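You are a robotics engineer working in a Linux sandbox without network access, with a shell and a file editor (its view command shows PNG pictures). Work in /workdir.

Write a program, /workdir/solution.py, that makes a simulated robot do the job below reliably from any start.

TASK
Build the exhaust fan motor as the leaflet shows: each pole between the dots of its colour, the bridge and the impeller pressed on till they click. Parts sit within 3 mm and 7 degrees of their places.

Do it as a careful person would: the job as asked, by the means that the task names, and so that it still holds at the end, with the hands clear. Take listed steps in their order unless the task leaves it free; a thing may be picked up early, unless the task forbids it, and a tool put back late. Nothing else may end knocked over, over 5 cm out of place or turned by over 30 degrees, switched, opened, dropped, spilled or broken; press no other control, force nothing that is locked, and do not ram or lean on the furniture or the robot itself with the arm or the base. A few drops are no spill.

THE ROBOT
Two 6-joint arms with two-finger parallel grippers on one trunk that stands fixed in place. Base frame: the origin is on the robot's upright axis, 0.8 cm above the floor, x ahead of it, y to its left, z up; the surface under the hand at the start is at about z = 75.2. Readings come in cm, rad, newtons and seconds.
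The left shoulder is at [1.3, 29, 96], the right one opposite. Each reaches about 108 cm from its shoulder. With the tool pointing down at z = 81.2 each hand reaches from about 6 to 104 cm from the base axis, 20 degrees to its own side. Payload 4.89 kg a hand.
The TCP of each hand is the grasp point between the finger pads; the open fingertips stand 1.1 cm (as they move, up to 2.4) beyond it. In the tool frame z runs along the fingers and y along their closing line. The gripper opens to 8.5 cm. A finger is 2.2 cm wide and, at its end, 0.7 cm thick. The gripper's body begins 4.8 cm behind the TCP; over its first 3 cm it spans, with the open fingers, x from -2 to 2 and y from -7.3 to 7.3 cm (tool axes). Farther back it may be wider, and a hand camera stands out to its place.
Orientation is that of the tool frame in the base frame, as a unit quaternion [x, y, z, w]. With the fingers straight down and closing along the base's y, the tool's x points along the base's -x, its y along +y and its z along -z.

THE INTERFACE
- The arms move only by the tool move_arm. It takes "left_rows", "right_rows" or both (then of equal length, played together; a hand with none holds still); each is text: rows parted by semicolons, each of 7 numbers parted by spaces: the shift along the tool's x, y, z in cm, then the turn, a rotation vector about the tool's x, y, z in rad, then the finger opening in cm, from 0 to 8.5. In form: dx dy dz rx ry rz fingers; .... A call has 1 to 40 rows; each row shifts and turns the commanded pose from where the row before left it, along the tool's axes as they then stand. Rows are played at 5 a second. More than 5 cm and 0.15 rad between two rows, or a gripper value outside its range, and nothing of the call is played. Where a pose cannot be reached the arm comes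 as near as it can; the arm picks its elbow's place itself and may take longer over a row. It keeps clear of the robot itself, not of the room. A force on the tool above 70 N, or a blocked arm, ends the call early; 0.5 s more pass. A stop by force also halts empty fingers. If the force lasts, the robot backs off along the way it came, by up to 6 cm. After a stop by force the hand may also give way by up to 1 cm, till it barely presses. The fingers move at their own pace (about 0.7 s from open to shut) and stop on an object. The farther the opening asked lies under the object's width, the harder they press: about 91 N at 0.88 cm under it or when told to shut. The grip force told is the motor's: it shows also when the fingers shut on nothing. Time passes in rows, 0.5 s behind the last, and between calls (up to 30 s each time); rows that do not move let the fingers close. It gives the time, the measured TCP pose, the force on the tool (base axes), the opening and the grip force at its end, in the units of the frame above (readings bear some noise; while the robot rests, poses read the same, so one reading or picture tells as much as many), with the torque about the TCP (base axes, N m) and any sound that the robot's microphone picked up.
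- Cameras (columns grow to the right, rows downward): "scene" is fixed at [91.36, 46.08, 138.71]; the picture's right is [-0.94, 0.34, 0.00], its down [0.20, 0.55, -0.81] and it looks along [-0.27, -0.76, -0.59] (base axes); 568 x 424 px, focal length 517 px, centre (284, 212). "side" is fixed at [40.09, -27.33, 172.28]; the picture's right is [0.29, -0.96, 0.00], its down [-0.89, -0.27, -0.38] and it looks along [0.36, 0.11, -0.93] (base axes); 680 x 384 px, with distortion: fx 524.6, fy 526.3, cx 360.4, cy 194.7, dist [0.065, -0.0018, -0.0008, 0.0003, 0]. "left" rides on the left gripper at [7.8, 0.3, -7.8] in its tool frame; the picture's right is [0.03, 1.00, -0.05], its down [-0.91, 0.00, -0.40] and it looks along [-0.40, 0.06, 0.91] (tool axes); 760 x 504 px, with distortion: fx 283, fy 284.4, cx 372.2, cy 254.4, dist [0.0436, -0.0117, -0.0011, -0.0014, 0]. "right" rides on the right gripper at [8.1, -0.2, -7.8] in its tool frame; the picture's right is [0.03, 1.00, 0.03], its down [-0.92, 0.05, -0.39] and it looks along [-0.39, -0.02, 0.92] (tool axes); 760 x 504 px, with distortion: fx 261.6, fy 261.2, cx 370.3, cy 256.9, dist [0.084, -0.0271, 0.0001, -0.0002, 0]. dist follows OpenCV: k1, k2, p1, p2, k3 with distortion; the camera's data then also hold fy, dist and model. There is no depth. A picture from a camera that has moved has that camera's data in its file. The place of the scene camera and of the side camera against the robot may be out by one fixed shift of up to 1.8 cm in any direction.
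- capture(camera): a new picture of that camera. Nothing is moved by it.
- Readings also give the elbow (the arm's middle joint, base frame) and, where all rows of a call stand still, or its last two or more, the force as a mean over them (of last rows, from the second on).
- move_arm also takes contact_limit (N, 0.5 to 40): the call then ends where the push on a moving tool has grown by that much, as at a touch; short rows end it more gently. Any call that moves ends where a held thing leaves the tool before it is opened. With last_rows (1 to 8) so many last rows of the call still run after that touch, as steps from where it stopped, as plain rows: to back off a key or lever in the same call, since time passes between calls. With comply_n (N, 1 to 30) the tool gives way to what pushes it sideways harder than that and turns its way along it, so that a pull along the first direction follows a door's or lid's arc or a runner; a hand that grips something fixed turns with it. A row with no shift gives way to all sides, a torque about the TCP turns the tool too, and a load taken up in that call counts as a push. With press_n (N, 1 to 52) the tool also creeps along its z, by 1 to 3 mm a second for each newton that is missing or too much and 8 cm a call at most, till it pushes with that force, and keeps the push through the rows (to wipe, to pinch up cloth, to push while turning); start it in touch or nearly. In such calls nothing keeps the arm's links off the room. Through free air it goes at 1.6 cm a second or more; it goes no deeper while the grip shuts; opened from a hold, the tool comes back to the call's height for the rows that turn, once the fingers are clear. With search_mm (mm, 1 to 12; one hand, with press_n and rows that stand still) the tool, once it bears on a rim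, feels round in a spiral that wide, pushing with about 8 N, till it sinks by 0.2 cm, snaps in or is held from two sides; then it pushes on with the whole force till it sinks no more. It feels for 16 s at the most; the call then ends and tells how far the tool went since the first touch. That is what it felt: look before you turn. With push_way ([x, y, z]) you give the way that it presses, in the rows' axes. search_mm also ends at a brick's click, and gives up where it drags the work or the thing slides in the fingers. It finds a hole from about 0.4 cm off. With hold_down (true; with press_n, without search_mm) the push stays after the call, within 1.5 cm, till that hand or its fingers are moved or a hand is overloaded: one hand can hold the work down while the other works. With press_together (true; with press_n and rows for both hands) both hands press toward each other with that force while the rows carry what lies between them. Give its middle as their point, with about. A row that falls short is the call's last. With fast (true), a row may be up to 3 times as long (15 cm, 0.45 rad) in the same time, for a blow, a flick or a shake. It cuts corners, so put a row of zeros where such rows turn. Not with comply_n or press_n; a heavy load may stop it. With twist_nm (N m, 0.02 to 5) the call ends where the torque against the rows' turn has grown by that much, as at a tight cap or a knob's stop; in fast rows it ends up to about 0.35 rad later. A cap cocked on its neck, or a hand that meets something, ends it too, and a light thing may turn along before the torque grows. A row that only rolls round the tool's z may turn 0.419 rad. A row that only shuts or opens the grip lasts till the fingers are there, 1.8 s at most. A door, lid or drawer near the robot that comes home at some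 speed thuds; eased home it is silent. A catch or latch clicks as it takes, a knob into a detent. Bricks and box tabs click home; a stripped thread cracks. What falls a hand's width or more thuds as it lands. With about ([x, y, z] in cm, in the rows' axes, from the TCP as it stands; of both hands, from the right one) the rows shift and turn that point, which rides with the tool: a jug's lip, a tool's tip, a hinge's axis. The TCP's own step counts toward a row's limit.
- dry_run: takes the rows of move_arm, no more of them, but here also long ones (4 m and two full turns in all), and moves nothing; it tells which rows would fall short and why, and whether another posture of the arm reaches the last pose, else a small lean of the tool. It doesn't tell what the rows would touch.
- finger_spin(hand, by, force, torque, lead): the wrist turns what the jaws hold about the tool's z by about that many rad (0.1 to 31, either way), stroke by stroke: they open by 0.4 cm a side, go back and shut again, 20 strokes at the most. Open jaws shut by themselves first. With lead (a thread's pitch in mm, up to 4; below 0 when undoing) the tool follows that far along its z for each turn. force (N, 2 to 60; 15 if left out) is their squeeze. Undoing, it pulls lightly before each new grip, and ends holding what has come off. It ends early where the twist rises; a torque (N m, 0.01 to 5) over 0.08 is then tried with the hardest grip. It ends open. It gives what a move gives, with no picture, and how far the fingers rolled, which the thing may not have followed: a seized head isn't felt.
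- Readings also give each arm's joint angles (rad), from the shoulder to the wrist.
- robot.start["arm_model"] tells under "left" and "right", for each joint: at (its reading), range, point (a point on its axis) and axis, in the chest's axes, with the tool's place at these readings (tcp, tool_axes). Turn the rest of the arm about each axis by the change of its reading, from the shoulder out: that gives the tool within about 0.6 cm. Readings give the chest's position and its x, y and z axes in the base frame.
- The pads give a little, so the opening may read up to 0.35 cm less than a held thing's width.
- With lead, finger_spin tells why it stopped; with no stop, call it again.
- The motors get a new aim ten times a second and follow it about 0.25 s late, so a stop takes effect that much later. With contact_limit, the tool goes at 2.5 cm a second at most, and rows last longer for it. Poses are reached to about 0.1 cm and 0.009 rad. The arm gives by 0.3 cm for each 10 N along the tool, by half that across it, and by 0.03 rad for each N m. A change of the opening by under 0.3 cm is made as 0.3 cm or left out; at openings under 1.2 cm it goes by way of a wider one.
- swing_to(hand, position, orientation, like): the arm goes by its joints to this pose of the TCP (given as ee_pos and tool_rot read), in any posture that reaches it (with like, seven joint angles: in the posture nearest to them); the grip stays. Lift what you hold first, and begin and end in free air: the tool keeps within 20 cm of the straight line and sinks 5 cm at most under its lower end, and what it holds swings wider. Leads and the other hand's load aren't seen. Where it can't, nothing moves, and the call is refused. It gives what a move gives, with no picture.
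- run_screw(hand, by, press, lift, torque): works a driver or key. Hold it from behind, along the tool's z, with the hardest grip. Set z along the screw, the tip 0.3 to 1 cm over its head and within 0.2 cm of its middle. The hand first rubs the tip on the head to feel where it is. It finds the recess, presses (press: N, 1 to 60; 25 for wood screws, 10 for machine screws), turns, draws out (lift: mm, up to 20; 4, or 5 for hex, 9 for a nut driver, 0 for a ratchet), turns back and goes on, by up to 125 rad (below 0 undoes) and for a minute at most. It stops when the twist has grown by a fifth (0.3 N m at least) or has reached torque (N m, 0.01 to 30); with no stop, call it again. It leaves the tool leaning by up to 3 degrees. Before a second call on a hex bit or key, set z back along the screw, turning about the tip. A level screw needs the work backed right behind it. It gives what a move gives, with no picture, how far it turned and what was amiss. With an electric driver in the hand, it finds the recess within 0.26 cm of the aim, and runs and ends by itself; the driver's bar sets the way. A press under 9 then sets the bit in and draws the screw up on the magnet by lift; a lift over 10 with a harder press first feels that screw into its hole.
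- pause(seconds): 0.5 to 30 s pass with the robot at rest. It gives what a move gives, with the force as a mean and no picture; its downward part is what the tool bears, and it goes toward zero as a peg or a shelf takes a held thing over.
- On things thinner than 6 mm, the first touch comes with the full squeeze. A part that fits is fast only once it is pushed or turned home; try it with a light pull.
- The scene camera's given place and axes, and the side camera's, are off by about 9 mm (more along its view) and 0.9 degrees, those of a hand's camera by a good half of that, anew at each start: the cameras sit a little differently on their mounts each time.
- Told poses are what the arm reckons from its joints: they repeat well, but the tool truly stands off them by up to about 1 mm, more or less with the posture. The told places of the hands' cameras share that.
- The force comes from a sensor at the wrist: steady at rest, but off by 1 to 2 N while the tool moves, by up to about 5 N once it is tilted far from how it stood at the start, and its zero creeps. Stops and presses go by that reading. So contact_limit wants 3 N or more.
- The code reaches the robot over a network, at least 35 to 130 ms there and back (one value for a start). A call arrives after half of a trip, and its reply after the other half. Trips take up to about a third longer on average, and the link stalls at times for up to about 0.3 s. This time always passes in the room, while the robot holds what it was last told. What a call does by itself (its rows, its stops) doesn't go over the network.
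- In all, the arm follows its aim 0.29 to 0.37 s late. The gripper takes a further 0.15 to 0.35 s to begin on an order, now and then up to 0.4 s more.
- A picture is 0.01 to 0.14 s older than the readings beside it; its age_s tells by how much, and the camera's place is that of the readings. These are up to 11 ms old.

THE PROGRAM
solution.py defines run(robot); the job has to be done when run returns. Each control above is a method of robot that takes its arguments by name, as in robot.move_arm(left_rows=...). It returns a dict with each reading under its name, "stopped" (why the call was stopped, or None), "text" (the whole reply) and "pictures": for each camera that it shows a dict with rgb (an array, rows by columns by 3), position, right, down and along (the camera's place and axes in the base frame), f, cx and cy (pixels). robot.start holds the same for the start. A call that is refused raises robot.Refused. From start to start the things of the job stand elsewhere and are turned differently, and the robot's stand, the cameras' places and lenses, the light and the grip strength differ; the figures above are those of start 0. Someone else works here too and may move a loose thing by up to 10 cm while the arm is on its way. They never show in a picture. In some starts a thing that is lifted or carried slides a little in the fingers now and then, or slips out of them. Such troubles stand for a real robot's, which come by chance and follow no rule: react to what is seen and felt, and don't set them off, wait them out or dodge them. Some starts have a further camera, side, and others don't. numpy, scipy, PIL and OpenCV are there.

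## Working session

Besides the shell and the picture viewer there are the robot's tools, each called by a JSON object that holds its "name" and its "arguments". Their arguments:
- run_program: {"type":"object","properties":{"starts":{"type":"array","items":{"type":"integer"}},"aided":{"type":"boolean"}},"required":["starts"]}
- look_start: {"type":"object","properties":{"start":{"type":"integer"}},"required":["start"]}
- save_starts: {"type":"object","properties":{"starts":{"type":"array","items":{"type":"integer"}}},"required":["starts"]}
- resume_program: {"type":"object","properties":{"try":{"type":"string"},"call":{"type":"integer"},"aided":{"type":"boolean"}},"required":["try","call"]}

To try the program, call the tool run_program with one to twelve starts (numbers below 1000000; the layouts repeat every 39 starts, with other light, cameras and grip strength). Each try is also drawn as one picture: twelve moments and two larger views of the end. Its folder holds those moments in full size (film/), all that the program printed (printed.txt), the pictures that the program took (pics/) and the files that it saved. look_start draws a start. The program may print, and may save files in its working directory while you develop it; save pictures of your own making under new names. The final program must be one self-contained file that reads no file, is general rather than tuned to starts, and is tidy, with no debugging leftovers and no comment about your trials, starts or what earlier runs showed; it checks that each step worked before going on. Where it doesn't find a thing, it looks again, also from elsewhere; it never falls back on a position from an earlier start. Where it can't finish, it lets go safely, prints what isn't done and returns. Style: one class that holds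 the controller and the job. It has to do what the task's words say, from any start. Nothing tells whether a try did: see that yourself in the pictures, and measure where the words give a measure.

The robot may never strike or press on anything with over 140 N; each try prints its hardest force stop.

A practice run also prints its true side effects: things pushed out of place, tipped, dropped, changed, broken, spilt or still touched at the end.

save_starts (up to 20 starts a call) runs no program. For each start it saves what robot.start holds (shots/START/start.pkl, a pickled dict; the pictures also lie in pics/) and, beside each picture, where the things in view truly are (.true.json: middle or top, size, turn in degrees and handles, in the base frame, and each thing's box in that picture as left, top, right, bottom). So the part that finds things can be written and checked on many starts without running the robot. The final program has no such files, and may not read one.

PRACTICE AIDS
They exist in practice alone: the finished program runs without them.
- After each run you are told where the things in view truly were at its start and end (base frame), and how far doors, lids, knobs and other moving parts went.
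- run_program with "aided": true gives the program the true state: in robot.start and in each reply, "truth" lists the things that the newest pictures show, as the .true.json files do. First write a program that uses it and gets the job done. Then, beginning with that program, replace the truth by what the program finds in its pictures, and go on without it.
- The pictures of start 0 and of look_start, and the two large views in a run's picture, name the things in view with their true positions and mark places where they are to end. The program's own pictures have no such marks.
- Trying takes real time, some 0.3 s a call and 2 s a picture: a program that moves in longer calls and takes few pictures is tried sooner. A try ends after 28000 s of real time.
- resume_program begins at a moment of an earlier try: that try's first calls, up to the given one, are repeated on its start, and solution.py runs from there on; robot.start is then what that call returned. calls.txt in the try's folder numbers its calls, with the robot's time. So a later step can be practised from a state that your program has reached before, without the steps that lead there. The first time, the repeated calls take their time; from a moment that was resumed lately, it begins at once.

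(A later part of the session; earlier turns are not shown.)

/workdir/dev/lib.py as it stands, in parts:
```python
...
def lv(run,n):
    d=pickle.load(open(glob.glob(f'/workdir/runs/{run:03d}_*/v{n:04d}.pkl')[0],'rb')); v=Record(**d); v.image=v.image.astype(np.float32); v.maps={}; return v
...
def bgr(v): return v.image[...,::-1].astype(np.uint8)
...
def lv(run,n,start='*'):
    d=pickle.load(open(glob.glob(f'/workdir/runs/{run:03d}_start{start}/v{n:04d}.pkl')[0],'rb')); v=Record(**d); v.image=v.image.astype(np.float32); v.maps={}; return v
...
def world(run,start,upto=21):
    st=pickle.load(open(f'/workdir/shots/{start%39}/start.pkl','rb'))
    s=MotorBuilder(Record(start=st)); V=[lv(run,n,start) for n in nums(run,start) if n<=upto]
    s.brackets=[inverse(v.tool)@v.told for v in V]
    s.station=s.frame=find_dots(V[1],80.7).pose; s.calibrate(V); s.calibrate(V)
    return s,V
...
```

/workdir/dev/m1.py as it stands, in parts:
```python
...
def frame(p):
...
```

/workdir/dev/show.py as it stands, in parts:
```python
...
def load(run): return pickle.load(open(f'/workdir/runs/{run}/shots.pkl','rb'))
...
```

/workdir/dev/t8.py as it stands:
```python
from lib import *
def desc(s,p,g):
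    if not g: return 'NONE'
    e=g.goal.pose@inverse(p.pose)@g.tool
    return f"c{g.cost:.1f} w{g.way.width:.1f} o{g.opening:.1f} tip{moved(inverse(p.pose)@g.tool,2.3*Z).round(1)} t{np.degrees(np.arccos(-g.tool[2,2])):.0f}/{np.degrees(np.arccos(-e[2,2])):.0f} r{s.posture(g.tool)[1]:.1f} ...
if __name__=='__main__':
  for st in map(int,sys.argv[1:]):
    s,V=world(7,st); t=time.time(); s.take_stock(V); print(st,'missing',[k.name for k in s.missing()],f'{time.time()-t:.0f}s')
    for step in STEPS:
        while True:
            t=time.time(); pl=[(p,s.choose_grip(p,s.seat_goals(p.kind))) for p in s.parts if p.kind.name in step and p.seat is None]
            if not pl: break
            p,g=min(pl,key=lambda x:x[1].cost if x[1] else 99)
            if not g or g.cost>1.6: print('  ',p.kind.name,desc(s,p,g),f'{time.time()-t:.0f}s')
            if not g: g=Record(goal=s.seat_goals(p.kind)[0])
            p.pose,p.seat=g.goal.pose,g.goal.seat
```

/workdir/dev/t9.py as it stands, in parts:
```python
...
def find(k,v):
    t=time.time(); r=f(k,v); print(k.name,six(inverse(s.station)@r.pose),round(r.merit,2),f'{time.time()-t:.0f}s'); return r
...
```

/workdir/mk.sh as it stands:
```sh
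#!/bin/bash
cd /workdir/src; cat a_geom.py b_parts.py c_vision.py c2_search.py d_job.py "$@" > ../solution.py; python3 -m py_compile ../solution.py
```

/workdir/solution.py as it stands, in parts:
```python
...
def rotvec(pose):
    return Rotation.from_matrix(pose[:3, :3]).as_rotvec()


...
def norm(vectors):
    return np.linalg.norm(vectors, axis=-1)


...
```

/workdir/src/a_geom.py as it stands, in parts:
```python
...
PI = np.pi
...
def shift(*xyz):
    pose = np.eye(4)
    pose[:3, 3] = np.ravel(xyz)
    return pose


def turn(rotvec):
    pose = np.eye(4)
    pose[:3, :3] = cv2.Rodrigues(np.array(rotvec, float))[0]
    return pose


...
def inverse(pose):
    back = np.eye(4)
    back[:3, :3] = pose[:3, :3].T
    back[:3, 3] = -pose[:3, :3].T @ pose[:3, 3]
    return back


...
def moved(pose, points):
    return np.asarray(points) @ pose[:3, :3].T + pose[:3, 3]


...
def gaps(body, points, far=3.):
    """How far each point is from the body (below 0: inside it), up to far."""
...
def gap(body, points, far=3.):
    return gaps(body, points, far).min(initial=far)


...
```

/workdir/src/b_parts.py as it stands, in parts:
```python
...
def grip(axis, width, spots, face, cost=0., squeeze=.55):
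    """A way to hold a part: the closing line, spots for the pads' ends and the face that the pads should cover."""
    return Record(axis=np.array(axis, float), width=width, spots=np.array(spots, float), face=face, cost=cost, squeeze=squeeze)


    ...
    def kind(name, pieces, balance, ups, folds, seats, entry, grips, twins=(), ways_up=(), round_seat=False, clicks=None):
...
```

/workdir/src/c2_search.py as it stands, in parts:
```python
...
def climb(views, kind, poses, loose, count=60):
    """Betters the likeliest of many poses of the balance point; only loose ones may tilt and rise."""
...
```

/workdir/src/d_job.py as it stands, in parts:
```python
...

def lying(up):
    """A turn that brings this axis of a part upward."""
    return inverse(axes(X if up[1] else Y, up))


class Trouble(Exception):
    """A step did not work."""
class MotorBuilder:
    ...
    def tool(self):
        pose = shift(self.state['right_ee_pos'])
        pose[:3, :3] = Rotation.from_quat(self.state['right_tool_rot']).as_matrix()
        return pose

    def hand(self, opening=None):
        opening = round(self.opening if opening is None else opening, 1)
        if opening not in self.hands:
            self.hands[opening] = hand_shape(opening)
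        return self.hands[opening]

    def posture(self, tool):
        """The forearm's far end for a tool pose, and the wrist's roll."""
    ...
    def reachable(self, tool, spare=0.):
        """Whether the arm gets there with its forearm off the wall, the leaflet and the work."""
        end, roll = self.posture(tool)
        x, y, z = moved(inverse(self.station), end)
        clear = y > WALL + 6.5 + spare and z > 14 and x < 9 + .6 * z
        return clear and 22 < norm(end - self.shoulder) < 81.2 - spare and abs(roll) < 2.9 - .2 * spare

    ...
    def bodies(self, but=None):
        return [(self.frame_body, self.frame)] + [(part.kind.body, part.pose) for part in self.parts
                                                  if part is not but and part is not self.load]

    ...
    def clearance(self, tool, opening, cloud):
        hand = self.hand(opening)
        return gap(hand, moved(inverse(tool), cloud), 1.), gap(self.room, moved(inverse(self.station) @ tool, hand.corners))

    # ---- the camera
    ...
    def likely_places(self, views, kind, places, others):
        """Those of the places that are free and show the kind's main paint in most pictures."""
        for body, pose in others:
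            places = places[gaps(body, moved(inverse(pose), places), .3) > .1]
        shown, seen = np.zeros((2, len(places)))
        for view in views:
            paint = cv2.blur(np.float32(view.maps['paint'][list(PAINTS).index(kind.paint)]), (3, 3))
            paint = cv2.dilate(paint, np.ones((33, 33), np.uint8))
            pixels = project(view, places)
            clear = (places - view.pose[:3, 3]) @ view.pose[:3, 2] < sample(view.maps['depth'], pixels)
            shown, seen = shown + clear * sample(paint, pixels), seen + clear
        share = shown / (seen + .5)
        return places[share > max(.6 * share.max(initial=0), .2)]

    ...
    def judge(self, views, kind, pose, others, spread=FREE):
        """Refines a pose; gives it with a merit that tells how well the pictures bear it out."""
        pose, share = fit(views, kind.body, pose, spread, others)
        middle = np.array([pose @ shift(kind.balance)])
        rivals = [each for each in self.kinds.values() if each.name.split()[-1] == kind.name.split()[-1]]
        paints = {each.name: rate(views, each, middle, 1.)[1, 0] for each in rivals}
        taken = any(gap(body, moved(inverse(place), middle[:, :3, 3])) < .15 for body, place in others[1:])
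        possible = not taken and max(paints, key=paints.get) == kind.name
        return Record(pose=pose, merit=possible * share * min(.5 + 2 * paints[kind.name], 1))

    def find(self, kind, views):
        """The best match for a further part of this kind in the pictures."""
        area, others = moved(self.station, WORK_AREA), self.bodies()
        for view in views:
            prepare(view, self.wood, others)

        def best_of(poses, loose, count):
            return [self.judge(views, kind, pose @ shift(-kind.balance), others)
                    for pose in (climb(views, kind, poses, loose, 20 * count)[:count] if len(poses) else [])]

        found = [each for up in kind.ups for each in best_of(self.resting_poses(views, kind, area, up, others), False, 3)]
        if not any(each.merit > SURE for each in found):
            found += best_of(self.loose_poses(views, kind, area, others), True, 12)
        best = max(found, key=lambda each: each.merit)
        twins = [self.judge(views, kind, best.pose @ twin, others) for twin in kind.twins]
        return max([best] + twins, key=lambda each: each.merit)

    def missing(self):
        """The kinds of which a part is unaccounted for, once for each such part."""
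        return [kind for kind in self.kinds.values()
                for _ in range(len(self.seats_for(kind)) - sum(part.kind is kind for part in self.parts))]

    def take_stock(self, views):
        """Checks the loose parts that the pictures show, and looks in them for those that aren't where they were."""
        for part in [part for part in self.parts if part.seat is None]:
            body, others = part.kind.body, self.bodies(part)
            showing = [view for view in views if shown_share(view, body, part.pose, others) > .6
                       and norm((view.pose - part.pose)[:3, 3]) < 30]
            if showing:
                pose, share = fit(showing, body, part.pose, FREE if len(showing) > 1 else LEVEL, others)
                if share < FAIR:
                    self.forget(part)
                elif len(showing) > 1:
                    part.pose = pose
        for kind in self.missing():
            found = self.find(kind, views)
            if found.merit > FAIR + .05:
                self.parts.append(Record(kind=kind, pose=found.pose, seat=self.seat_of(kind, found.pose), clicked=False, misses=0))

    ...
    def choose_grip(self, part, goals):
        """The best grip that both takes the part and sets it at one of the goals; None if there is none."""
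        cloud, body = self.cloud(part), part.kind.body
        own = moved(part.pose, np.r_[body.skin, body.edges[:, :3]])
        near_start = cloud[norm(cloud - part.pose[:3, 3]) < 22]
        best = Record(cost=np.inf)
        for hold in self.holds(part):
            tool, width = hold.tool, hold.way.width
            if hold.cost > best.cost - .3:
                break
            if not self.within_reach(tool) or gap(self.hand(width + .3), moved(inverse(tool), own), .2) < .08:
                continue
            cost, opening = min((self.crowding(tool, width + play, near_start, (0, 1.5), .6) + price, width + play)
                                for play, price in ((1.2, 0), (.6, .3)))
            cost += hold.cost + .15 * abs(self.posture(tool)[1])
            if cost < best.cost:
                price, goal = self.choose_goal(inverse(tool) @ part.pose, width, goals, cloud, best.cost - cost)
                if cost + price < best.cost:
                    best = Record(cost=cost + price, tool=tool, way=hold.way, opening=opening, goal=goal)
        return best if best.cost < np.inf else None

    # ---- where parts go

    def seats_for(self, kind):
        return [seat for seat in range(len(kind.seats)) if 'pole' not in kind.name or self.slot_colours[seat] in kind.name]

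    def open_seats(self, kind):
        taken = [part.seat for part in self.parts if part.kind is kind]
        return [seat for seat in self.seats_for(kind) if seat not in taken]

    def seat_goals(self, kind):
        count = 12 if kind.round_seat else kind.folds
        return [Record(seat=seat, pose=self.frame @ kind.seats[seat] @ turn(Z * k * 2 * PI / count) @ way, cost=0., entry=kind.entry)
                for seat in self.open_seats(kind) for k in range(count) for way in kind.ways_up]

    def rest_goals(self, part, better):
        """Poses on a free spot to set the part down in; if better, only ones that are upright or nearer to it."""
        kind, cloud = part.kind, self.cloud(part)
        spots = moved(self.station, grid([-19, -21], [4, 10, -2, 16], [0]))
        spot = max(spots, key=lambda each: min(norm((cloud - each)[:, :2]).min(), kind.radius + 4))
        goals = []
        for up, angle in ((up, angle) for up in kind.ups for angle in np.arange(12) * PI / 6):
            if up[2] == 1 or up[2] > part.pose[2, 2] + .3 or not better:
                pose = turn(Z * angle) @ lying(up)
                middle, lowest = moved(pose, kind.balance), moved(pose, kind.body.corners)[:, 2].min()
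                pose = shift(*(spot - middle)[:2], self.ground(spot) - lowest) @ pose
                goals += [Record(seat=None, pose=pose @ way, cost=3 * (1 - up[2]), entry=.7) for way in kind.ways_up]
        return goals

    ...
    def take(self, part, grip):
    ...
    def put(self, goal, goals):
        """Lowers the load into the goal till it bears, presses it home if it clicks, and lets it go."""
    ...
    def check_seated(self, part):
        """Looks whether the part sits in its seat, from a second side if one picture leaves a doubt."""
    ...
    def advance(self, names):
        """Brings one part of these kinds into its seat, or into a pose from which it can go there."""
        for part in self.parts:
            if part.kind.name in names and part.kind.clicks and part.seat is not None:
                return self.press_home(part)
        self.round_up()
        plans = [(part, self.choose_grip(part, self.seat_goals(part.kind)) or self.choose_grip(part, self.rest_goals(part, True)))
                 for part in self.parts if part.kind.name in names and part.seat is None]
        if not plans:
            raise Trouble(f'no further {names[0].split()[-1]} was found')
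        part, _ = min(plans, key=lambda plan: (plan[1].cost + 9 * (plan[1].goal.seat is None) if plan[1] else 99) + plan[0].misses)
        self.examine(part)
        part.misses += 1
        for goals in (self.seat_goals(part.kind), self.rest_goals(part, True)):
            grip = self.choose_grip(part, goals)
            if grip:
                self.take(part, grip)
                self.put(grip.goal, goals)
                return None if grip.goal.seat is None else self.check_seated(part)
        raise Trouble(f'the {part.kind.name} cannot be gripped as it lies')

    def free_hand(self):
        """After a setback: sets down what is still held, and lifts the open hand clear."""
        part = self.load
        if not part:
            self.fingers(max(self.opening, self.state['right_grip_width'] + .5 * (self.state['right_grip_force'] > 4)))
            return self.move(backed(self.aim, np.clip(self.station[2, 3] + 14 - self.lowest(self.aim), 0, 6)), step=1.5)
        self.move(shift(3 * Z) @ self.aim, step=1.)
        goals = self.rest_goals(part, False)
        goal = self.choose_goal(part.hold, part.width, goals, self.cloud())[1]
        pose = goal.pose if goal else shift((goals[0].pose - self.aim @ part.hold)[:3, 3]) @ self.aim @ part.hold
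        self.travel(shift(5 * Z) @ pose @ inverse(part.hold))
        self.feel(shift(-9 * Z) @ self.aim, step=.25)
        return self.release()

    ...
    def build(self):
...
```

```bash
cd /workdir; python3 - <<'EOF'
s=open('src/d_job.py').read()
s=s.replace('''        for body, pose in others:
            places = places[gaps(body, moved(inverse(pose), places), .3) > .1]
''','''        places = places[vacant(places, others)]
''')
s=s.replace('''        taken = any(gap(body, moved(inverse(place), middle[:, :3, 3])) < .15 for body, place in others[1:])
        possible = not taken and max''','''        possible = vacant(middle[:, :3, 3], others[1:])[0] and max''')
s=s.replace('''            return [self.judge(views, kind, pose @ shift(-kind.balance), others)
                    for pose in (climb(views, kind, poses, loose, 20 * count)[:count] if len(poses) else [])]
''','''            poses = climb(views, kind, poses, loose, 20 * count) if len(poses) else poses
            return [self.judge(views, kind, pose @ shift(-kind.balance), others)
                    for pose in poses[vacant(poses[:, :3, 3], others)][:count]]
''')
s=s.replace("best = max(found, key=lambda each: each.merit)","best = max(found, key=lambda each: each.merit, default=Record(pose=self.frame, merit=0.))")
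s=s.replace('''def lying(up):''','''def vacant(points, others):
    """Which points lie in none of the other bodies."""
    return np.all([gaps(body, moved(inverse(pose), points), .3) > .12 for body, pose in others] + [np.ones(len(points))], 0)


def lying(up):''')
s=s.replace('''        for kind in self.missing():
            found''','''        for kind in sorted(self.missing(), key=lambda each: list(PAINTS).index(each.paint)):
            found''')
s=s.replace('''        count = 12 if kind.round_seat else kind.folds
        return [Record(seat=seat, pose=self.frame @ kind.seats[seat] @ turn(Z * k * 2 * PI / count) @ way, cost=0., entry=kind.entry)
''','''        """Poses in the open seats. The pockets beside the posts admit fewer grips, so the others are kept for last."""
        count = 12 if kind.round_seat else kind.folds
        return [Record(seat=seat, pose=self.frame @ kind.seats[seat] @ turn(Z * k * 2 * PI / count) @ way, entry=kind.entry,
                       cost=.6 * (kind.name == 'separator' and seat % 2 == 0))
''')
s=s.replace('''        hand = self.hand(opening)
        return gap(hand''','''        hand = self.hand(opening)
        cloud = cloud[cloud[:, 2] > moved(tool, hand.corners)[:, 2].min() - 1]
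        return gap(hand''')
s=s.replace("z > 14 and x <","z > (14 if x > -22 else 8) and x <")
s=s.replace('''        plans = [(part, self.choose_grip(part, self.seat_goals(part.kind)) or self.choose_grip(part, self.rest_goals(part, True)))
                 for part in self.parts if part.kind.name in names and part.seat is None]
''','''        plans = [(part, self.plan(part)) for part in self.parts if part.kind.name in names and part.seat is None]
''').replace("key=lambda plan: (plan[1].cost + 9 * (plan[1].goal.seat is None) if plan[1] else 99) + plan[0].misses)","key=lambda plan: (plan[1].cost if plan[1] else 99) + plan[0].misses)")
a=s.index("        for goals in (self.seat_goals(part.kind), self.rest_goals(part, True)):"); b=s.index("    def free_hand")
s=s[:a]+'''        grip = self.plan(part)
        if not grip:
            raise Trouble(f'the {part.kind.name} cannot be gripped as it lies')
        self.take(part, grip)
        self.put(grip.goal, grip.goals)
        return None if grip.goal.seat is None else self.check_seated(part)

'''+s[b:]
s=s.replace("opening=opening, goal=goal)","opening=opening, goal=goal, goals=goals)").replace("cost=3 * (1 - up[2]), entry","cost=9 - 3 * up[2], entry")
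s=s.replace('''    # ---- where parts go
''','''    def plan(self, part):
        """A grip that seats the part, else one that sets it down more upright, else one that brings it into the open."""
        return (self.choose_grip(part, self.seat_goals(part.kind)) or self.choose_grip(part, self.rest_goals(part, True))
                or self.choose_grip(part, self.rest_goals(part, False)))

    # ---- where parts go
''')
s=s.replace('''        best = Record(cost=np.inf)
''','''        best, least = Record(cost=np.inf), min(goal.cost for goal in goals)
''').replace("if hold.cost > best.cost - .3:","if hold.cost + least > best.cost - .3:").replace("            if cost < best.cost:\n","            if cost + least < best.cost:\n")
open('src/d_job.py','w').write(s)
EOF
cd dev; sed -i 's/g.cost>1.6/g.cost>2 and (p.kind.name!="impeller" or g.cost>3)/' t8.py; export OMP_NUM_THREADS=1; python3 t8.py 31 12 35 > /tmp/a 2>&1 & python3 t8.py 23 24 10 29; wait; cat /tmp/a
```

```text
23 missing [] 31s
   separator c2.5 w0.4 o1.6 tip[ 0.8 -0.   3.6] t0/0 r0.4/1.6 40s
   separator c4.0 w0.4 o1.0 tip[-0.9 -0.   4.5] t8/8 r0.1/-0.1 19s
   rotor c3.2 w1.0 o2.2 tip[-0.6 -0.   5.6] t36/54 r0.1/-0.3 2s
24 missing [] 30s
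10 missing [] 78s
29 missing [] 44s
31 missing [] 38s
   separator c5.0 w2.3 o3.5 tip[ 0.  -0.4  4.4] t1/1 r-1.5/1.4 36s
   rotor NONE 3s
12 missing [] 30s
   separator c5.2 w2.1 o3.3 tip[-0.  -0.4  4.1] t0/0 r-1.5/1.5 17s
35 missing [] 48s
   separator c4.9 w2.2 o3.4 tip[-0.   0.   4.4] t0/0 r-1.4/1.4 17s
```

```bash
cd /workdir; df -h . | tail -1; ls runs/007_start2/pics | head -30 | tr '\n' ' '; cd dev; cat > t11.py <<'EOF'
from t8 import *
print((cv2.imread('../runs/007_start2/pics/'+sorted(f for f in os.listdir('../runs/007_start2/pics') if f.endswith('right.png'))[-1])==bgr(lv(7,21,2))).all())
s,V=world(7,31); k=s.kinds['rotor']; p=Record(kind=k,pose=s.find(k,V).pose,seat=None); s.parts=[p]
for i in range(3):
    t=time.time(); g=s.plan(p); print(desc(s,p,g),g.goal.seat,g.goal.pose[:3,2],time.time()-t); p.pose=g.goal.pose
    if g.goal.seat is not None: break
EOF
python3 t11.py
```

```text
/dev/vda        252G  2.2G   79G   3% /
000_left.json 000_left.png 000_right.json 000_right.png 000_scene.json 000_scene.png 000_side.json 000_side.png 003_right.json 003_right.png 006_right.json 006_right.png 009_right.json 009_right.png 011_right.json 011_right.png 014_right.json 014_right.png 016_right.json 016_right.png 019_right.json 019_right.png 021_right.json 021_right.png 024_right.json 024_right.png 026_right.json 026_right.png True
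c10.0 w1.0 o2.2 tip[-0.2 -0.   5.5] t0/0 r-0.6/0.1 None [-1.  0.  0.] 3.860771656036377
c10.0 w1.0 o2.2 tip[-0.2  0.   5.5] t0/0 r0.1/0.1 None [-1.  0.  0.] 5.383099317550659
c10.0 w1.0 o2.2 tip[-0.2  0.   5.5] t0/0 r0.1/0.1 None [-1.  0.  0.] 5.1937689781188965
```

```bash
cd /workdir; python3 - <<'EOF'
s=open('src/d_job.py').read()
s=s.replace('''                goals += [Record(seat=None, pose=pose @ way, cost=9 - 3 * up[2], entry=.7) for way in kind.ways_up]''','''                cost = 10 - 4 * up[2] - 1.5 * pose[1, 2]
                goals += [Record(seat=None, pose=pose @ way, cost=cost, entry=.7) for way in kind.ways_up]''')
s=s.replace('''if better, only ones that are upright or nearer to it."""''','''if better, only ones that are upright or nearer to it.

        A lying part is best left with its top end away from the wall.
        """''')
open('src/d_job.py','w').write(s)
EOF
cat > src/y_dev.py <<'EOF'

import pickle, time, sys
np.set_printoptions(precision=3, suppress=True, linewidth=200)
def six(T): return ' '.join(f'{x:.2f}' for x in T[:3,3])+' / '+' '.join(f'{x:.1f}' for x in np.degrees(rotvec(T)))
def log(*a): print(*a,file=open('log.txt','a'))
_fit=fit; FITS=[]
def fit(views,body,pose,spread,others,basis=None):
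    P,sh=_fit(views,body,pose,spread,others,basis); who=sys._getframe(1).f_code.co_name
    if who!='judge':
        nm=next((k for k,v in ME.kinds.items() if v.body is body),'frame'); FITS.append((who,nm,[v.n for v in views],pose,P,sh))
        log(f'   fit {who} {nm} {[v.n for v in views]} d {six(inverse(pose)@P)} share {sh:.2f}')
    return P,sh
class Dev(MotorBuilder):
    n=1
    def play(s,poses,**o):
        s.n+=(len(poses)+39)//40
        try: return super().play(poses,**o)
        finally:
            st=s.state; o.pop('push_way',0)
            extra=[l for l in st['text'].split('\n') if not l.startswith(('left','right_','right joints','chest','clock','truth'))]
            off=norm((s.tool()-s.aim)[:3,3])
            if o or extra or off>.2: log(f'  #{s.n} t{st["clock"]}',o,'at',st['right_ee_pos'],f'off {off:.2f} F',st['right_ft_force'],'g',st['right_grip_width'],st['right_grip_force'],str(extra).replace('the force on the tool changed by as much as was asked; the commanded pose now lies on the row\'s line, as far along as the tool got','CONTACT')[:300])
    def snap(s):
        v=super().snap(); s.n+=1; v.n=s.n
        d={k:x for k,x in vars(v).items() if k not in('image','maps')}; d['image']=v.image.astype(np.uint8)
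        d['parts']=[{**vars(p),'kind':p.kind.name,'load':p is s.load} for p in s.parts]; d['truth']=TRUTH[-1]; d['state']={k:x for k,x in s.state.items() if k.startswith('right')}
        d['me']={k:getattr(s,k,None) for k in('mount','frame','scale','slot_colours','wood','opening','aim','last_seen','brackets')}
        pickle.dump(d,open(f'v{s.n:04d}.pkl','wb')); return v
    def find(s,k,v):
        t=time.time(); r=super().find(k,v); log(f'   find {k.name} in {len(v)}: {six(inverse(s.station)@r.pose)} merit {r.merit:.2f} {time.time()-t:.0f}s'); return r
    def take(s,p,g):
        e=g.goal.pose@inverse(p.pose)@g.tool
        log(f"== take {p.kind.name} #{s.n} from {six(inverse(s.station)@p.pose)} seat {g.goal.seat} c{g.cost:.1f} w{g.way.width:.2f} o{g.opening:.1f} tip{moved(inverse(p.pose)@g.tool,2.3*Z).round(1)} t{np.degrees(np.arccos(-g.tool[2,2])):.0f}/{np.degrees(np.arccos(-e[2,2])):.0f} r{s.posture(g.tool)[1]:.1f}/{s.posture(e)[1]:.1f}")
        super().take(p,g); log('  held',s.state['right_grip_width'],s.state['right_grip_force'])
    def height_over(s,pose):
        if getattr(s,'hn',0)!=s.n: s.hn=s.n; log('   err',six(inverse(pose)@s.tool()@s.load.hold))
        return super().height_over(pose)
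    def check_seated(s,p):
        try: super().check_seated(p)
        finally:
            g=min((s.frame@x for x in p.kind.seats),key=lambda g:norm((g-p.pose)[:2,3])); log('  seated',p.seat,six(inverse(g)@p.pose))
    def recover(s):
        log('!! SETBACK',s.n,sys.exc_info()[1]); print('  at call',s.n); super().recover()
TRUTH=[None]
class Spy:
    def __init__(s,r): s.r=r
    def __getattr__(s,k): return getattr(s.r,k)
    def capture(s,**k):
        r=s.r.capture(**k); TRUTH.append(r.get('truth')); return r
EOF
cat > src/z_dev.py <<'EOF'
def run(robot):
    global ME
    ME=Dev(Spy(robot))
    try: ME.build()
    finally: pickle.dump(FITS,open('fits.pkl','wb'))
EOF
cd dev; python3 t11.py; cd ..; ./mk.sh y_dev.py z_dev.py; python3 -m pyflakes solution.py 2>&1 | head
```

```text
True
c9.8 w1.0 o2.2 tip[-0.2 -0.   5.5] t0/0 r-0.6/1.7 None [0. 1. 0.] 3.478759288787842
c3.3 w1.0 o2.2 tip[-0.4  0.   5.6] t54/36 r-0.8/-0.2 0 [-0.001 -0.     1.   ] 2.1153998374938965
python3.13: No module named pyflakes
```

{"name": "run_program", "arguments": {"starts": [31,2,23], "aided": true}}

```text
start 31: the program ran to its end; ended at 747 s after 194 calls; force stops 0; side effects: none; picture: runs/008_start31/film.png
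truly, at the start (base frame, cm): red wound pole middle [67.6, -20.7, 78.6], turned -84.0 degrees; fibre separator middle [77.1, -11.5, 79.1], turned -178.0 degrees; blue wound pole middle [66.8, -13.2, 78.6], turned -19.0 degrees; fibre separator middle [73.5, -18.2, 79.1], turned 172.0 degrees; red wound pole middle [58.3, -22.9, 78.6], turned -77.0 degrees; fibre separator middle [75.5, -20.5, 79.1], turned -179.0 degrees; blue wound pole middle [55.9, -15.8, 78.6], turned 54.0 degrees; fibre separator middle [75.7, -22.5, 79.1], turned -170.0 degrees; cage rotor middle [47.2, -51.3, 77.9], turned 92.0 degrees; bearing bridge middle [77.4, -37.9, 78.2], turned -89.0 degrees; green impeller middle [70.5, -54.3, 78.1], turned -179.0 degrees; slot liner middle [83.4, 2.7, 96.0], turned -101.0 degrees; slot liner middle [83.0, 7.7, 96.0], turned -89.0 degrees; right emergency stop head middle [60.1, -2.5, 78.0], turned to -0.0 degrees (shut 0.0, open 45.0); right emergency stop middle [60.1, -2.5, 77.6], slid to -0.0 (shut 0.0, open 0.5); rusty wound stator middle [66.2, 1.3, 81.7], turned -157.0 degrees
truly, at the end (base frame, cm): red wound pole middle [60.4, -33.3, 79.8], turned 137.0 degrees; fibre separator middle [77.1, -11.5, 79.1], turned -178.0 degrees; blue wound pole middle [60.5, -39.4, 79.8], turned -134.0 degrees; fibre separator middle [73.5, -18.2, 79.1], turned 172.0 degrees; red wound pole middle [66.5, -39.2, 79.8], turned -43.0 degrees; fibre separator middle [75.5, -20.5, 79.1], turned -179.0 degrees; blue wound pole middle [66.3, -33.2, 79.8], turned 46.0 degrees; fibre separator middle [75.7, -22.5, 79.1], turned -170.0 degrees; cage rotor middle [47.2, -51.3, 77.9], turned 92.0 degrees; bearing bridge middle [77.4, -37.9, 78.2], turned -89.0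 degrees; green impeller middle [70.5, -54.3, 78.1], turned -179.0 degrees; motor frame middle [63.4, -36.2, 80.5], turned -89.0 degrees; exhaust fan board middle [66.7, -36.1, 76.8], turned -89.0 degrees; right pause button middle [57.2, -5.6, 76.7], slid to -0.0 (shut 0.0, open 0.4); wound stator middle [64.8, 31.8, 89.8], turned 133.0 degrees; right emergency stop head middle [60.1, -2.5, 78.0], turned to -0.0 degrees (shut 0.0, open 45.0)
truly, parts that move: right emergency stop head turns from 0 (shut) to 45 (open) degrees: -0 at the start, -0 to -0 on the way, -0 at the end; right emergency stop slides from 0 (shut) to 5 (open) mm: -0 at the start, -0 to -0 on the way, -0 at the end; right start button slides from 0 (shut) to 4 (open) mm: -0 at the start, -0 to -0 on the way, -0 at the end; right pause button slides from 0 (shut) to 4 (open) mm: -0 at the start, -0 to -0 on the way, -0 at the end
Setback: the red pole does not go in.
  at call 57
Setback: the red pole is no longer where it was.
  at call 121
Setback: the red pole slipped out of the fingers.
  at call 133
Setback: there is no free place to look from.
  at call 159
Setback: there is no free place to look from.
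  at call 163
Setback: there is no free place to look from.
  at call 167
Setback: there is no free place to look from.
  at call 171
Setback: there is no free place to look from.
  at call 175
Setback: there is no free place to look from.
  at call 179
Setback: there is no free place to look from.
  at call 183
Setback: there is no free place to look from.
  at call 187
Setback: there is no free place to look from.
  at call 191
Stopped: a step could not be finished.
Not done: 4 x separator not in place; 1 x rotor not in place; 1 x bridge not in place; 1 x impeller not in place.

start 2: the program ran to its end; ended at 625 s after 272 calls; force stops 0; side effects: none; picture: runs/008_start2/film.png
truly, at the start (base frame, cm): red wound pole middle [84.0, -19.0, 78.6], turned 41.0 degrees; fibre separator middle [93.3, -10.4, 79.1], turned -166.0 degrees; blue wound pole middle [85.6, -9.9, 78.6], turned -99.0 degrees; fibre separator middle [93.6, -13.1, 79.1], turned -177.0 degrees; red wound pole middle [76.4, -13.1, 78.6], turned -30.0 degrees; fibre separator middle [91.5, -15.9, 79.1], turned 177.0 degrees; blue wound pole middle [75.0, -17.7, 78.6], turned 47.0 degrees; fibre separator middle [94.2, -21.1, 79.1], turned -176.0 degrees; cage rotor middle [72.8, -48.9, 80.6], turned 130.0 degrees; bearing bridge middle [97.6, -31.7, 78.2], turned -83.0 degrees; green impeller middle [92.4, -48.3, 78.1], turned -173.0 degrees; small green screwdriver middle [71.3, 18.4, 76.5], turned 102.0 degrees; right start button middle [74.7, 4.4, 76.8], slid to -0.0 (shut 0.0, open 0.4); motor frame middle [83.9, -31.3, 80.4], turned -83.0 degrees; right emergency stop head middle [77.5, 1.9, 78.1], turned to -0.0 degrees (shut 0.0, open 45.0); right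 emergency stop middle [77.5, 1.9, 77.7], slid to -0.0 (shut 0.0, open 0.5)
truly, at the end (base frame, cm): red wound pole middle [80.7, -28.8, 79.8], turned 141.0 degrees; fibre separator middle [84.5, -36.0, 80.3], turned 96.0 degrees; blue wound pole middle [81.3, -34.6, 79.8], turned -129.0 degrees; fibre separator middle [79.3, -31.9, 80.3], turned -174.0 degrees; red wound pole middle [87.1, -33.9, 79.8], turned -37.0 degrees; fibre separator middle [88.5, -30.8, 80.3], turned 7.0 degrees; blue wound pole middle [86.4, -28.1, 79.8], turned 52.0 degrees; fibre separator middle [83.4, -26.7, 80.3], turned 96.0 degrees; cage rotor middle [83.9, -31.3, 82.1], turned -164.0 degrees; bearing bridge middle [83.9, -31.3, 84.1], turned -83.0 degrees; green impeller middle [83.9, -31.5, 86.7], turned -89.0 degrees; motor frame middle [83.9, -31.3, 80.4], turned -83.0 degrees; exhaust fan board middle [87.1, -31.0, 76.9], turned -83.0 degrees; right pause button middle [75.0, -1.4, 76.8], slid to -0.0 (shut 0.0, open 0.4); right emergency stop head middle [77.5, 1.9, 78.1], turned to -0.0 degrees (shut 0.0, open 45.0); right emergency stop middle [77.5, 1.9, 77.7], slid to -0.0 (shut 0.0, open 0.5)
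truly, parts that move: right start button slides from 0 (shut) to 4 (open) mm: -0 at the start, -0 to -0 on the way, -0 at the end; right emergency stop head turns from 0 (shut) to 45 (open) degrees: -0 at the start, -0 to -0 on the way, -0 at the end; right emergency stop slides from 0 (shut) to 5 (open) mm: -0 at the start, -0 to -0 on the way, -0 at the end; right pause button slides from 0 (shut) to 4 (open) mm: -0 at the start, -0 to -0 on the way, -0 at the end
Setback: the blue pole slid too far in the fingers.
  at call 48
Setback: the blue pole is no longer where it was.
  at call 89
Setback: the separator slid too far in the fingers.
  at call 136
Setback: the separator is no longer where it was.
  at call 145
The motor is built.

start 23: the program ran to its end; ended at 638 s after 248 calls; force stops 0; side effects: none; picture: runs/008_start23/film.png
truly, at the start (base frame, cm): red wound pole middle [66.8, -25.3, 78.2], turned -154.0 degrees; fibre separator middle [86.2, -19.1, 78.7], turned 165.0 degrees; blue wound pole middle [68.6, -20.2, 78.2], turned -95.0 degrees; fibre separator middle [87.1, -21.8, 78.7], turned 175.0 degrees; red wound pole middle [77.2, -16.8, 78.2], turned 6.0 degrees; fibre separator middle [86.8, -25.5, 78.7], turned 175.0 degrees; blue wound pole middle [76.2, -25.3, 78.2], turned 68.0 degrees; fibre separator middle [85.2, -27.2, 78.7], turned 166.0 degrees; cage rotor middle [56.1, -50.1, 77.4], turned 60.0 degrees; bearing bridge middle [86.7, -43.1, 77.8], turned -95.0 degrees; green impeller middle [78.0, -58.7, 77.7], turned 175.0 degrees; small green screwdriver middle [70.3, 9.3, 76.0], turned 49.0 degrees; right start button middle [71.2, -3.0, 76.2], slid to -0.0 (shut 0.0, open 0.4); right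 emergency stop head middle [73.5, -6.0, 77.6], turned to -0.0 degrees (shut 0.0, open 45.0); right pause button middle [70.3, -8.7, 76.2], slid to -0.0 (shut 0.0, open 0.4); right emergency stop middle [73.5, -6.0, 77.2], slid to -0.0 (shut 0.0, open 0.5)
truly, at the end (base frame, cm): red wound pole middle [75.7, -43.0, 79.4], turned -49.0 degrees; fibre separator middle [73.4, -35.0, 79.9], turned 85.0 degrees; blue wound pole middle [69.7, -42.6, 79.4], turned -140.0 degrees; fibre separator middle [72.6, -44.6, 79.9], turned 85.0 degrees; red wound pole middle [70.2, -36.5, 79.4], turned 131.0 degrees; fibre separator middle [77.9, -40.2, 79.9], turned 176.0 degrees; blue wound pole middle [76.2, -37.0, 79.4], turned 40.0 degrees; fibre separator middle [68.1, -39.5, 79.9], turned 175.0 degrees; cage rotor middle [73.0, -39.8, 81.7], turned 125.0 degrees; bearing bridge middle [73.0, -39.8, 83.8], turned -95.0 degrees; green impeller middle [73.0, -40.0, 86.4], turned -101.0 degrees; motor frame middle [73.0, -39.8, 80.0], turned -95.0 degrees; exhaust fan board middle [76.2, -40.1, 76.4], turned -95.0 degrees; right pause button middle [70.3, -8.7, 76.2], slid to -0.0 (shut 0.0, open 0.4); right emergency stop head middle [73.5, -6.0, 77.6], turned to -0.0 degrees (shut 0.0, open 45.0); right emergency stop middle [73.5, -6.0, 77.2], slid to -0.0 (shut 0.0, open 0.5)
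truly, parts that move: right start button slides from 0 (shut) to 4 (open) mm: -0 at the start, -0 to -0 on the way, -0 at the end; right emergency stop head turns from 0 (shut) to 45 (open) degrees: -0 at the start, -0 to -0 on the way, -0 at the end; right pause button slides from 0 (shut) to 4 (open) mm: -0 at the start, -0 to -0 on the way, -0 at the end; right emergency stop slides from 0 (shut) to 5 (open) mm: -0 at the start, -0 to -0 on the way, -0 at the end
Setback: the separator slipped out of the fingers.
  at call 99
Setback: stopped in row 5 (right hand): the held thing left the tool; the commanded pose is now the measured one.
  at call 218
The motor is built.
```

```bash
cd /workdir; cat > lg.sh <<'EOF'
#!/bin/bash
# lg.sh run start from to : log lines between call numbers
python3 - "$@" <<'EOP'
import sys,re,glob
r,s,a,b=map(int,sys.argv[1:5]); n=0; best=None
for l in open(f'/workdir/runs/{r:03d}_start{s}/log.txt'):
    m=re.search(r'#(\d+)|SETBACK (\d+)|(\d+)\] d ',l)
    if m: n=int(next(g for g in m.groups() if g))
    if not a<=n<=b: continue
    l=l.rstrip().replace("{'contact_limit': 5.0} ",'feel ').replace('(right hand)','').replace('; the commanded pose is now the measured one','').replace('-0.0 ','0 ').replace('-0.00','0').replace('0.00','0')
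    if 'fit measure_hold' in l:
        if best is None or float(l[-4:])>float(best[-4:])+.06: best=l
        continue
    if best: print(best); best=None
    if 'fit take_stock' in l and float(l[-4:])>.6: continue
    print(l)
EOP
EOF
chmod +x lg.sh; ./lg.sh 8 31 22 160
```

```text
   fit take_stock red pole [23, 25] d -0.03 0.02 0.11 / -0.4 0 -0.3 share 0.50
== take red pole #25 from 4.64 15.87 0.04 / 0.8 -0.7 -85.6 seat 3 c1.1 w1.85 o3.0 tip[0.  0.  3.4] t0/1 r0.0/-1.0
   fit take red pole [27] d 0.04 0.02 0 / 0 0 0.2 share 0.84
  #28 t86.5 feel at [67.61, -20.25, 82.25] off 0.08 F [-0.4, -0.1, 0.6] g 3.04 0.1 []
  held 1.82 36.4
   fit measure_hold red pole [34] d 0.02 0.11 -0.04 / 1.3 -0.3 -0.1 share 0.63
   fit line_up frame [36] d -0.01 -0.01 -0.01 / 0 0.0 0.0 share 0.95
  #38 t108.2 feel at [65.52, -39.33, 85.55] off 0 F [0.5, -0.8, 1.3] g 1.82 36.1 ["stopped in row 16 : CONTACT"]
   err -0.03 0.01 0.83 / 0.2 0 0.3
   fit measure_hold red pole [41] d 0 0.02 -0.02 / 0.1 0 0.0 share 0.61
   fit line_up frame [41] d 0 0.02 -0.01 / 0 0.0 0 share 0.93
  #43 t116.3 feel at [65.44, -39.37, 85.56] off 0 F [-0.1, 0.0, 1.0] g 1.82 35.5 ["stopped in row 16 : CONTACT"]
   err -0.04 -0.14 0.81 / -0.1 0.0 -0.2
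  #44 t133.6 {'press_n': 9, 'search_mm': 2} at [65.45, -39.54, 85.54] off 0 F [1.5, 0.6, 7.8] g 1.82 36.1 ['the right tool went since the first touch: [0.0, -0.17, -0.01]']
   err 0.13 -0.25 0.79 / 0 -0.3 -1.3
  #45 t135.4 {} at [65.45, -39.61, 87.32] off 0.40 F [0.5, 0.1, -0.5] g 1.82 36.0 []
  #46 t136.5 {} at [65.57, -39.39, 87.67] off 0.36 F [0.7, -0.7, -0.4] g 1.82 36.1 []
   fit measure_hold red pole [47] d 0.01 0.02 -0.03 / 0.0 -0.1 0.1 share 0.62
   fit line_up frame [47] d -0.01 0.01 -0.02 / 0 0 0.0 share 0.94
  #48 t137.9 {} at [65.51, -39.47, 87.08] off 0.43 F [0.4, -0.1, -0.8] g 1.82 36.0 []
  #49 t141.2 feel at [65.49, -39.45, 85.57] off 0 F [0.3, -0.4, 0.9] g 1.82 36.4 ["stopped in row 13 : CONTACT"]
   err 0.03 -0.11 0.79 / 0.0 0 1.1
  #50 t158.4 {'press_n': 9, 'search_mm': 3} at [65.55, -39.18, 85.55] off 0 F [-0.8, -1.0, 6.9] g 1.82 36.0 ['the right tool went since the first touch: [0.04, 0.24, 0.0]']
   err -0.12 0.11 0.77 / -0.1 0.2 0.3
  #51 t160.3 {} at [65.49, -39.13, 87.39] off 0.36 F [0.3, -0.7, -1.7] g 1.82 36.1 []
  #52 t161.4 {} at [65.49, -39.3, 87.64] off 0.42 F [1.1, -0.6, -0.6] g 1.82 36.3 []
   fit measure_hold red pole [53] d 0 -0.01 -0.02 / -0.2 0.0 0.1 share 0.60
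   fit line_up frame [53] d -0.01 0.01 -0.01 / 0 0.0 0 share 0.92
  #54 t162.8 {} at [65.5, -39.28, 87.15] off 0.36 F [0.4, -0.3, -0.5] g 1.82 35.7 []
  #55 t166.2 feel at [65.47, -39.34, 85.56] off 0 F [0.5, -0.1, 0.4] g 1.82 36.5 ["stopped in row 14 : CONTACT"]
   err -0.08 -0.06 0.76 / -0.2 0.2 0.9
  #56 t183.5 {'press_n': 9, 'search_mm': 4} at [65.33, -39.26, 85.55] off 0 F [1.1, -1.6, 6.6] g 1.82 36.1 ['the right tool went since the first touch: [-0.13, 0.07, 0.0]']
   err -0.21 -0.06 0.75 / 0.0 -0.1 0.8
  #57 t185.3 {} at [65.31, -39.26, 87.35] off 0.41 F [0.0, -0.4, -1.0] g 1.82 36.3 []
!! SETBACK 57 the red pole does not go in
  #58 t187.0 {} at [65.34, -39.23, 90.39] off 0.37 F [-0.3, 0.0, -0.5] g 1.82 36.3 []
  #59 t190.7 {} at [43.5, -32.48, 87.37] off 0.29 F [0.8, -0.5, -0.3] g 1.82 36.2 []
  #60 t196.8 feel at [43.44, -32.41, 81.37] off 0 F [0.7, -0.2, 0.5] g 1.82 36.1 ["stopped in row 28 : CONTACT"]
   fit take_stock red pole [66] d -0.04 -0.05 0 / 0.0 0 0.4 share 0.17
   find red pole in 2: -19.88 4.08 3.19 / 151.0 96.0 -2.2 merit 0.61 3s
== take red pole #66 from -4.80 13.86 0.03 / 0.3 -0.2 -78.8 seat 3 c1.1 w1.85 o3.0 tip[-0.   0.   3.4] t0/0 r-0.1/-1.0
   fit take red pole [68] d -0.02 -0.01 0 / 0.0 0 0.2 share 0.86
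  #69 t216.2 feel at [58.32, -22.56, 82.12] off 0.12 F [0.9, -0.3, 1.0] g 3.04 0.1 []
  held 1.82 35.8
   fit measure_hold red pole [73] d 0.07 0.15 0.06 / 2.3 -0.2 -0.5 share 0.84
   fit line_up frame [73] d 0 0 0 / 0 0.0 0 share 0.94
  #75 t229.4 feel at [66.36, -38.73, 83.42] off 0 F [1.2, 0.0, 1.1] g 1.82 36.5 ["stopped in row 20 : CONTACT"]
   err 0.03 0.03 0.16 / -0.2 -0.2 -0.0
   fit check_seated red pole [78] d 0.02 -0.05 -0.02 / 0.6 -0.3 0.7 share 0.81
  seated 3 0.06 -0.02 0.14 / 0.4 -0.6 0.6
   fit take_stock blue pole [82] d 0 0 0 / 0.0 0 0.6 share 0.58
   fit take_stock red pole [82] d -0.03 -0.13 0 / 0 0 -0.6 share 0.46
== take blue pole #82 from -7.15 20.31 -0.01 / -0.3 -0.2 52.4 seat 0 c1.1 w1.85 o3.0 tip[ 0.  -0.   3.4] t0/0 r0.9/0.7
   fit take blue pole [84] d -0.03 -0.02 0 / 0.0 0 0.1 share 0.87
  #85 t258.4 feel at [55.86, -16.15, 82.23] off 0.14 F [0.5, -0.3, 1.0] g 3.04 0.0 []
  held 1.82 35.9
   fit measure_hold blue pole [89] d 0.11 -0.02 -0.03 / 0.8 -0.3 0.1 share 0.63
   fit line_up frame [89] d 0 -0.02 -0.01 / 0.0 0.0 0 share 0.95
  #91 t270.4 feel at [66.08, -33.55, 83.75] off 0 F [0.5, 0.6, 1.0] g 1.82 36.3 ["stopped in row 18 : CONTACT"]
   err 0.02 -0.01 0.39 / 0.2 -0.1 0.1
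   fit measure_hold blue pole [94] d 0.01 0 -0.02 / -0.2 0.0 0.2 share 0.68
   fit line_up frame [96] d 0.04 -0.01 0 / 0.0 0.0 0 share 0.93
  #98 t281.1 feel at [66.08, -33.48, 83.78] off 0 F [-1.1, 2.6, 1.6] g 1.82 36.4 ["stopped in row 21 : CONTACT"]
   err 0.05 0 -0.04 / 0.2 -0.3 -0.2
   fit check_seated blue pole [101] d -0.05 -0.03 0.01 / -0.1 0.2 -0.1 share 0.87
  seated 0 0.02 -0.07 -0.03 / 0.1 -0.1 -0.3
  #102 t300.4 {} at [67.98, -14.2, 83.04] off 0.20 F [0.4, -0.1, 0.6] g 7.07 0.1 []
  #104 t304.5 {} at [66.54, -12.63, 85.72] off 0.22 F [0.4, -0.6, 0.3] g 7.07 0.1 []
== take blue pole #105 from 3.60 23.08 0.03 / -0.1 -0.2 -20.9 seat 2 c1.1 w1.85 o3.0 tip[ 0.  -0.   3.4] t0/0 r-1.0/0.6
  #106 t307.6 {} at [66.5, -13.18, 83.65] off 0.22 F [0.1, -0.5, 1.3] g 3.07 0.1 []
   fit take blue pole [107] d -0.03 -0.02 0 / 0.0 0 0.2 share 0.84
  #108 t309.4 feel at [66.46, -13.22, 81.91] off 0.32 F [0.3, 0.1, 0.9] g 3.07 0.0 []
  #109 t311.3 {} at [66.45, -13.22, 81.96] off 0.27 F [0.3, 0.0, 1.0] g 1.89 36.2 []
  #110 t312.7 {} at [66.46, -13.22, 83.43] off 0.30 F [0.6, -0.4, -0.7] g 1.89 36.0 []
  held 1.89 36.0
   fit measure_hold blue pole [112] d 0 0.13 0.07 / 1.7 1.1 -0.4 share 0.75
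   fit line_up frame [112] d 0.03 -0.03 0 / 0.0 0.0 0 share 0.92
  #114 t323.5 feel at [60.81, -39.08, 83.22] off 0 F [-0.5, -0.1, 0.7] g 1.82 35.7 ["stopped in row 20 : CONTACT"]
   err 0.10 0.10 0.13 / 0.1 -0.5 -0.3
   fit check_seated blue pole [117] d -0.02 -0.05 -0.03 / 0.6 0.1 -0.1 share 0.82
  seated 2 0.09 0.09 0.10 / 0.6 -0.4 -0.4
   fit take_stock red pole [119, 121] d 0.05 -0.04 -0.02 / 0.9 -0.1 -0.7 share 0.29
   find red pole in 2: -19.99 4.42 -0.86 / 0.3 -1.6 -92.3 merit 0.66 3s
!! SETBACK 121 the red pole is no longer where it was
== take red pole #127 from -19.95 4.44 -0.94 / 0.6 -1.4 -92.1 seat 1 c1.3 w1.85 o3.0 tip[0.  0.  3.4] t1/1 r-0.1/2.2
   fit take red pole [129] d 0 0.01 0 / 0 0.0 0 share 0.85
  #130 t368.2 feel at [43.33, -32.4, 81.19] off 0.14 F [0.7, -0.3, 1.2] g 3.07 0.1 []
  held 1.82 36.2
  #133 t372.9 {} at [43.56, -32.41, 91.03] off 0 F [0.6, -0.3, 1.1] g 1.25 0.1 ['stopped in row 4 : the held thing left the tool']
!! SETBACK 133 the red pole slipped out of the fingers
   find red pole in 3: -18.14 -1.35 0.60 / -89.1 -16.1 15.4 merit 0.74 2s
== take red pole #145 from -18.12 -1.32 0.60 / -88.9 -16.2 15.7 seat 1 c4.6 w1.85 o3.0 tip[0.  0.4 3.8] t45/45 r1.5/-0.5
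   fit take red pole [147] d 0.01 -0.01 -0.02 / 0.0 -0.2 0 share 0.81
  #148 t404.0 feel at [43.31, -32.98, 78.42] off 0.06 F [1.7, 0.0, -0.5] g 3.04 0.0 []
  held 1.82 35.5
   fit measure_hold red pole [152] d 0.04 -0.09 -0.04 / -0.2 0 -0.2 share 0.92
   fit line_up frame [152] d -0.03 -0.06 0.01 / 0 0.0 0.0 share 0.90
  #154 t420.9 feel at [61.57, -32.7, 83.21] off 0 F [0.4, -2.2, -0.1] g 1.82 35.9 ["stopped in row 21 : CONTACT"]
   err 0.04 -0.12 -0.04 / -0.2 -0.1 -0.2
   fit check_seated red pole [157] d -0.06 0.04 0.01 / 0.3 0.1 0.5 share 0.94
  seated 1 -0.03 -0.01 -0.02 / 0.1 0 0.4
!! SETBACK 159 there is no free place to look from
```

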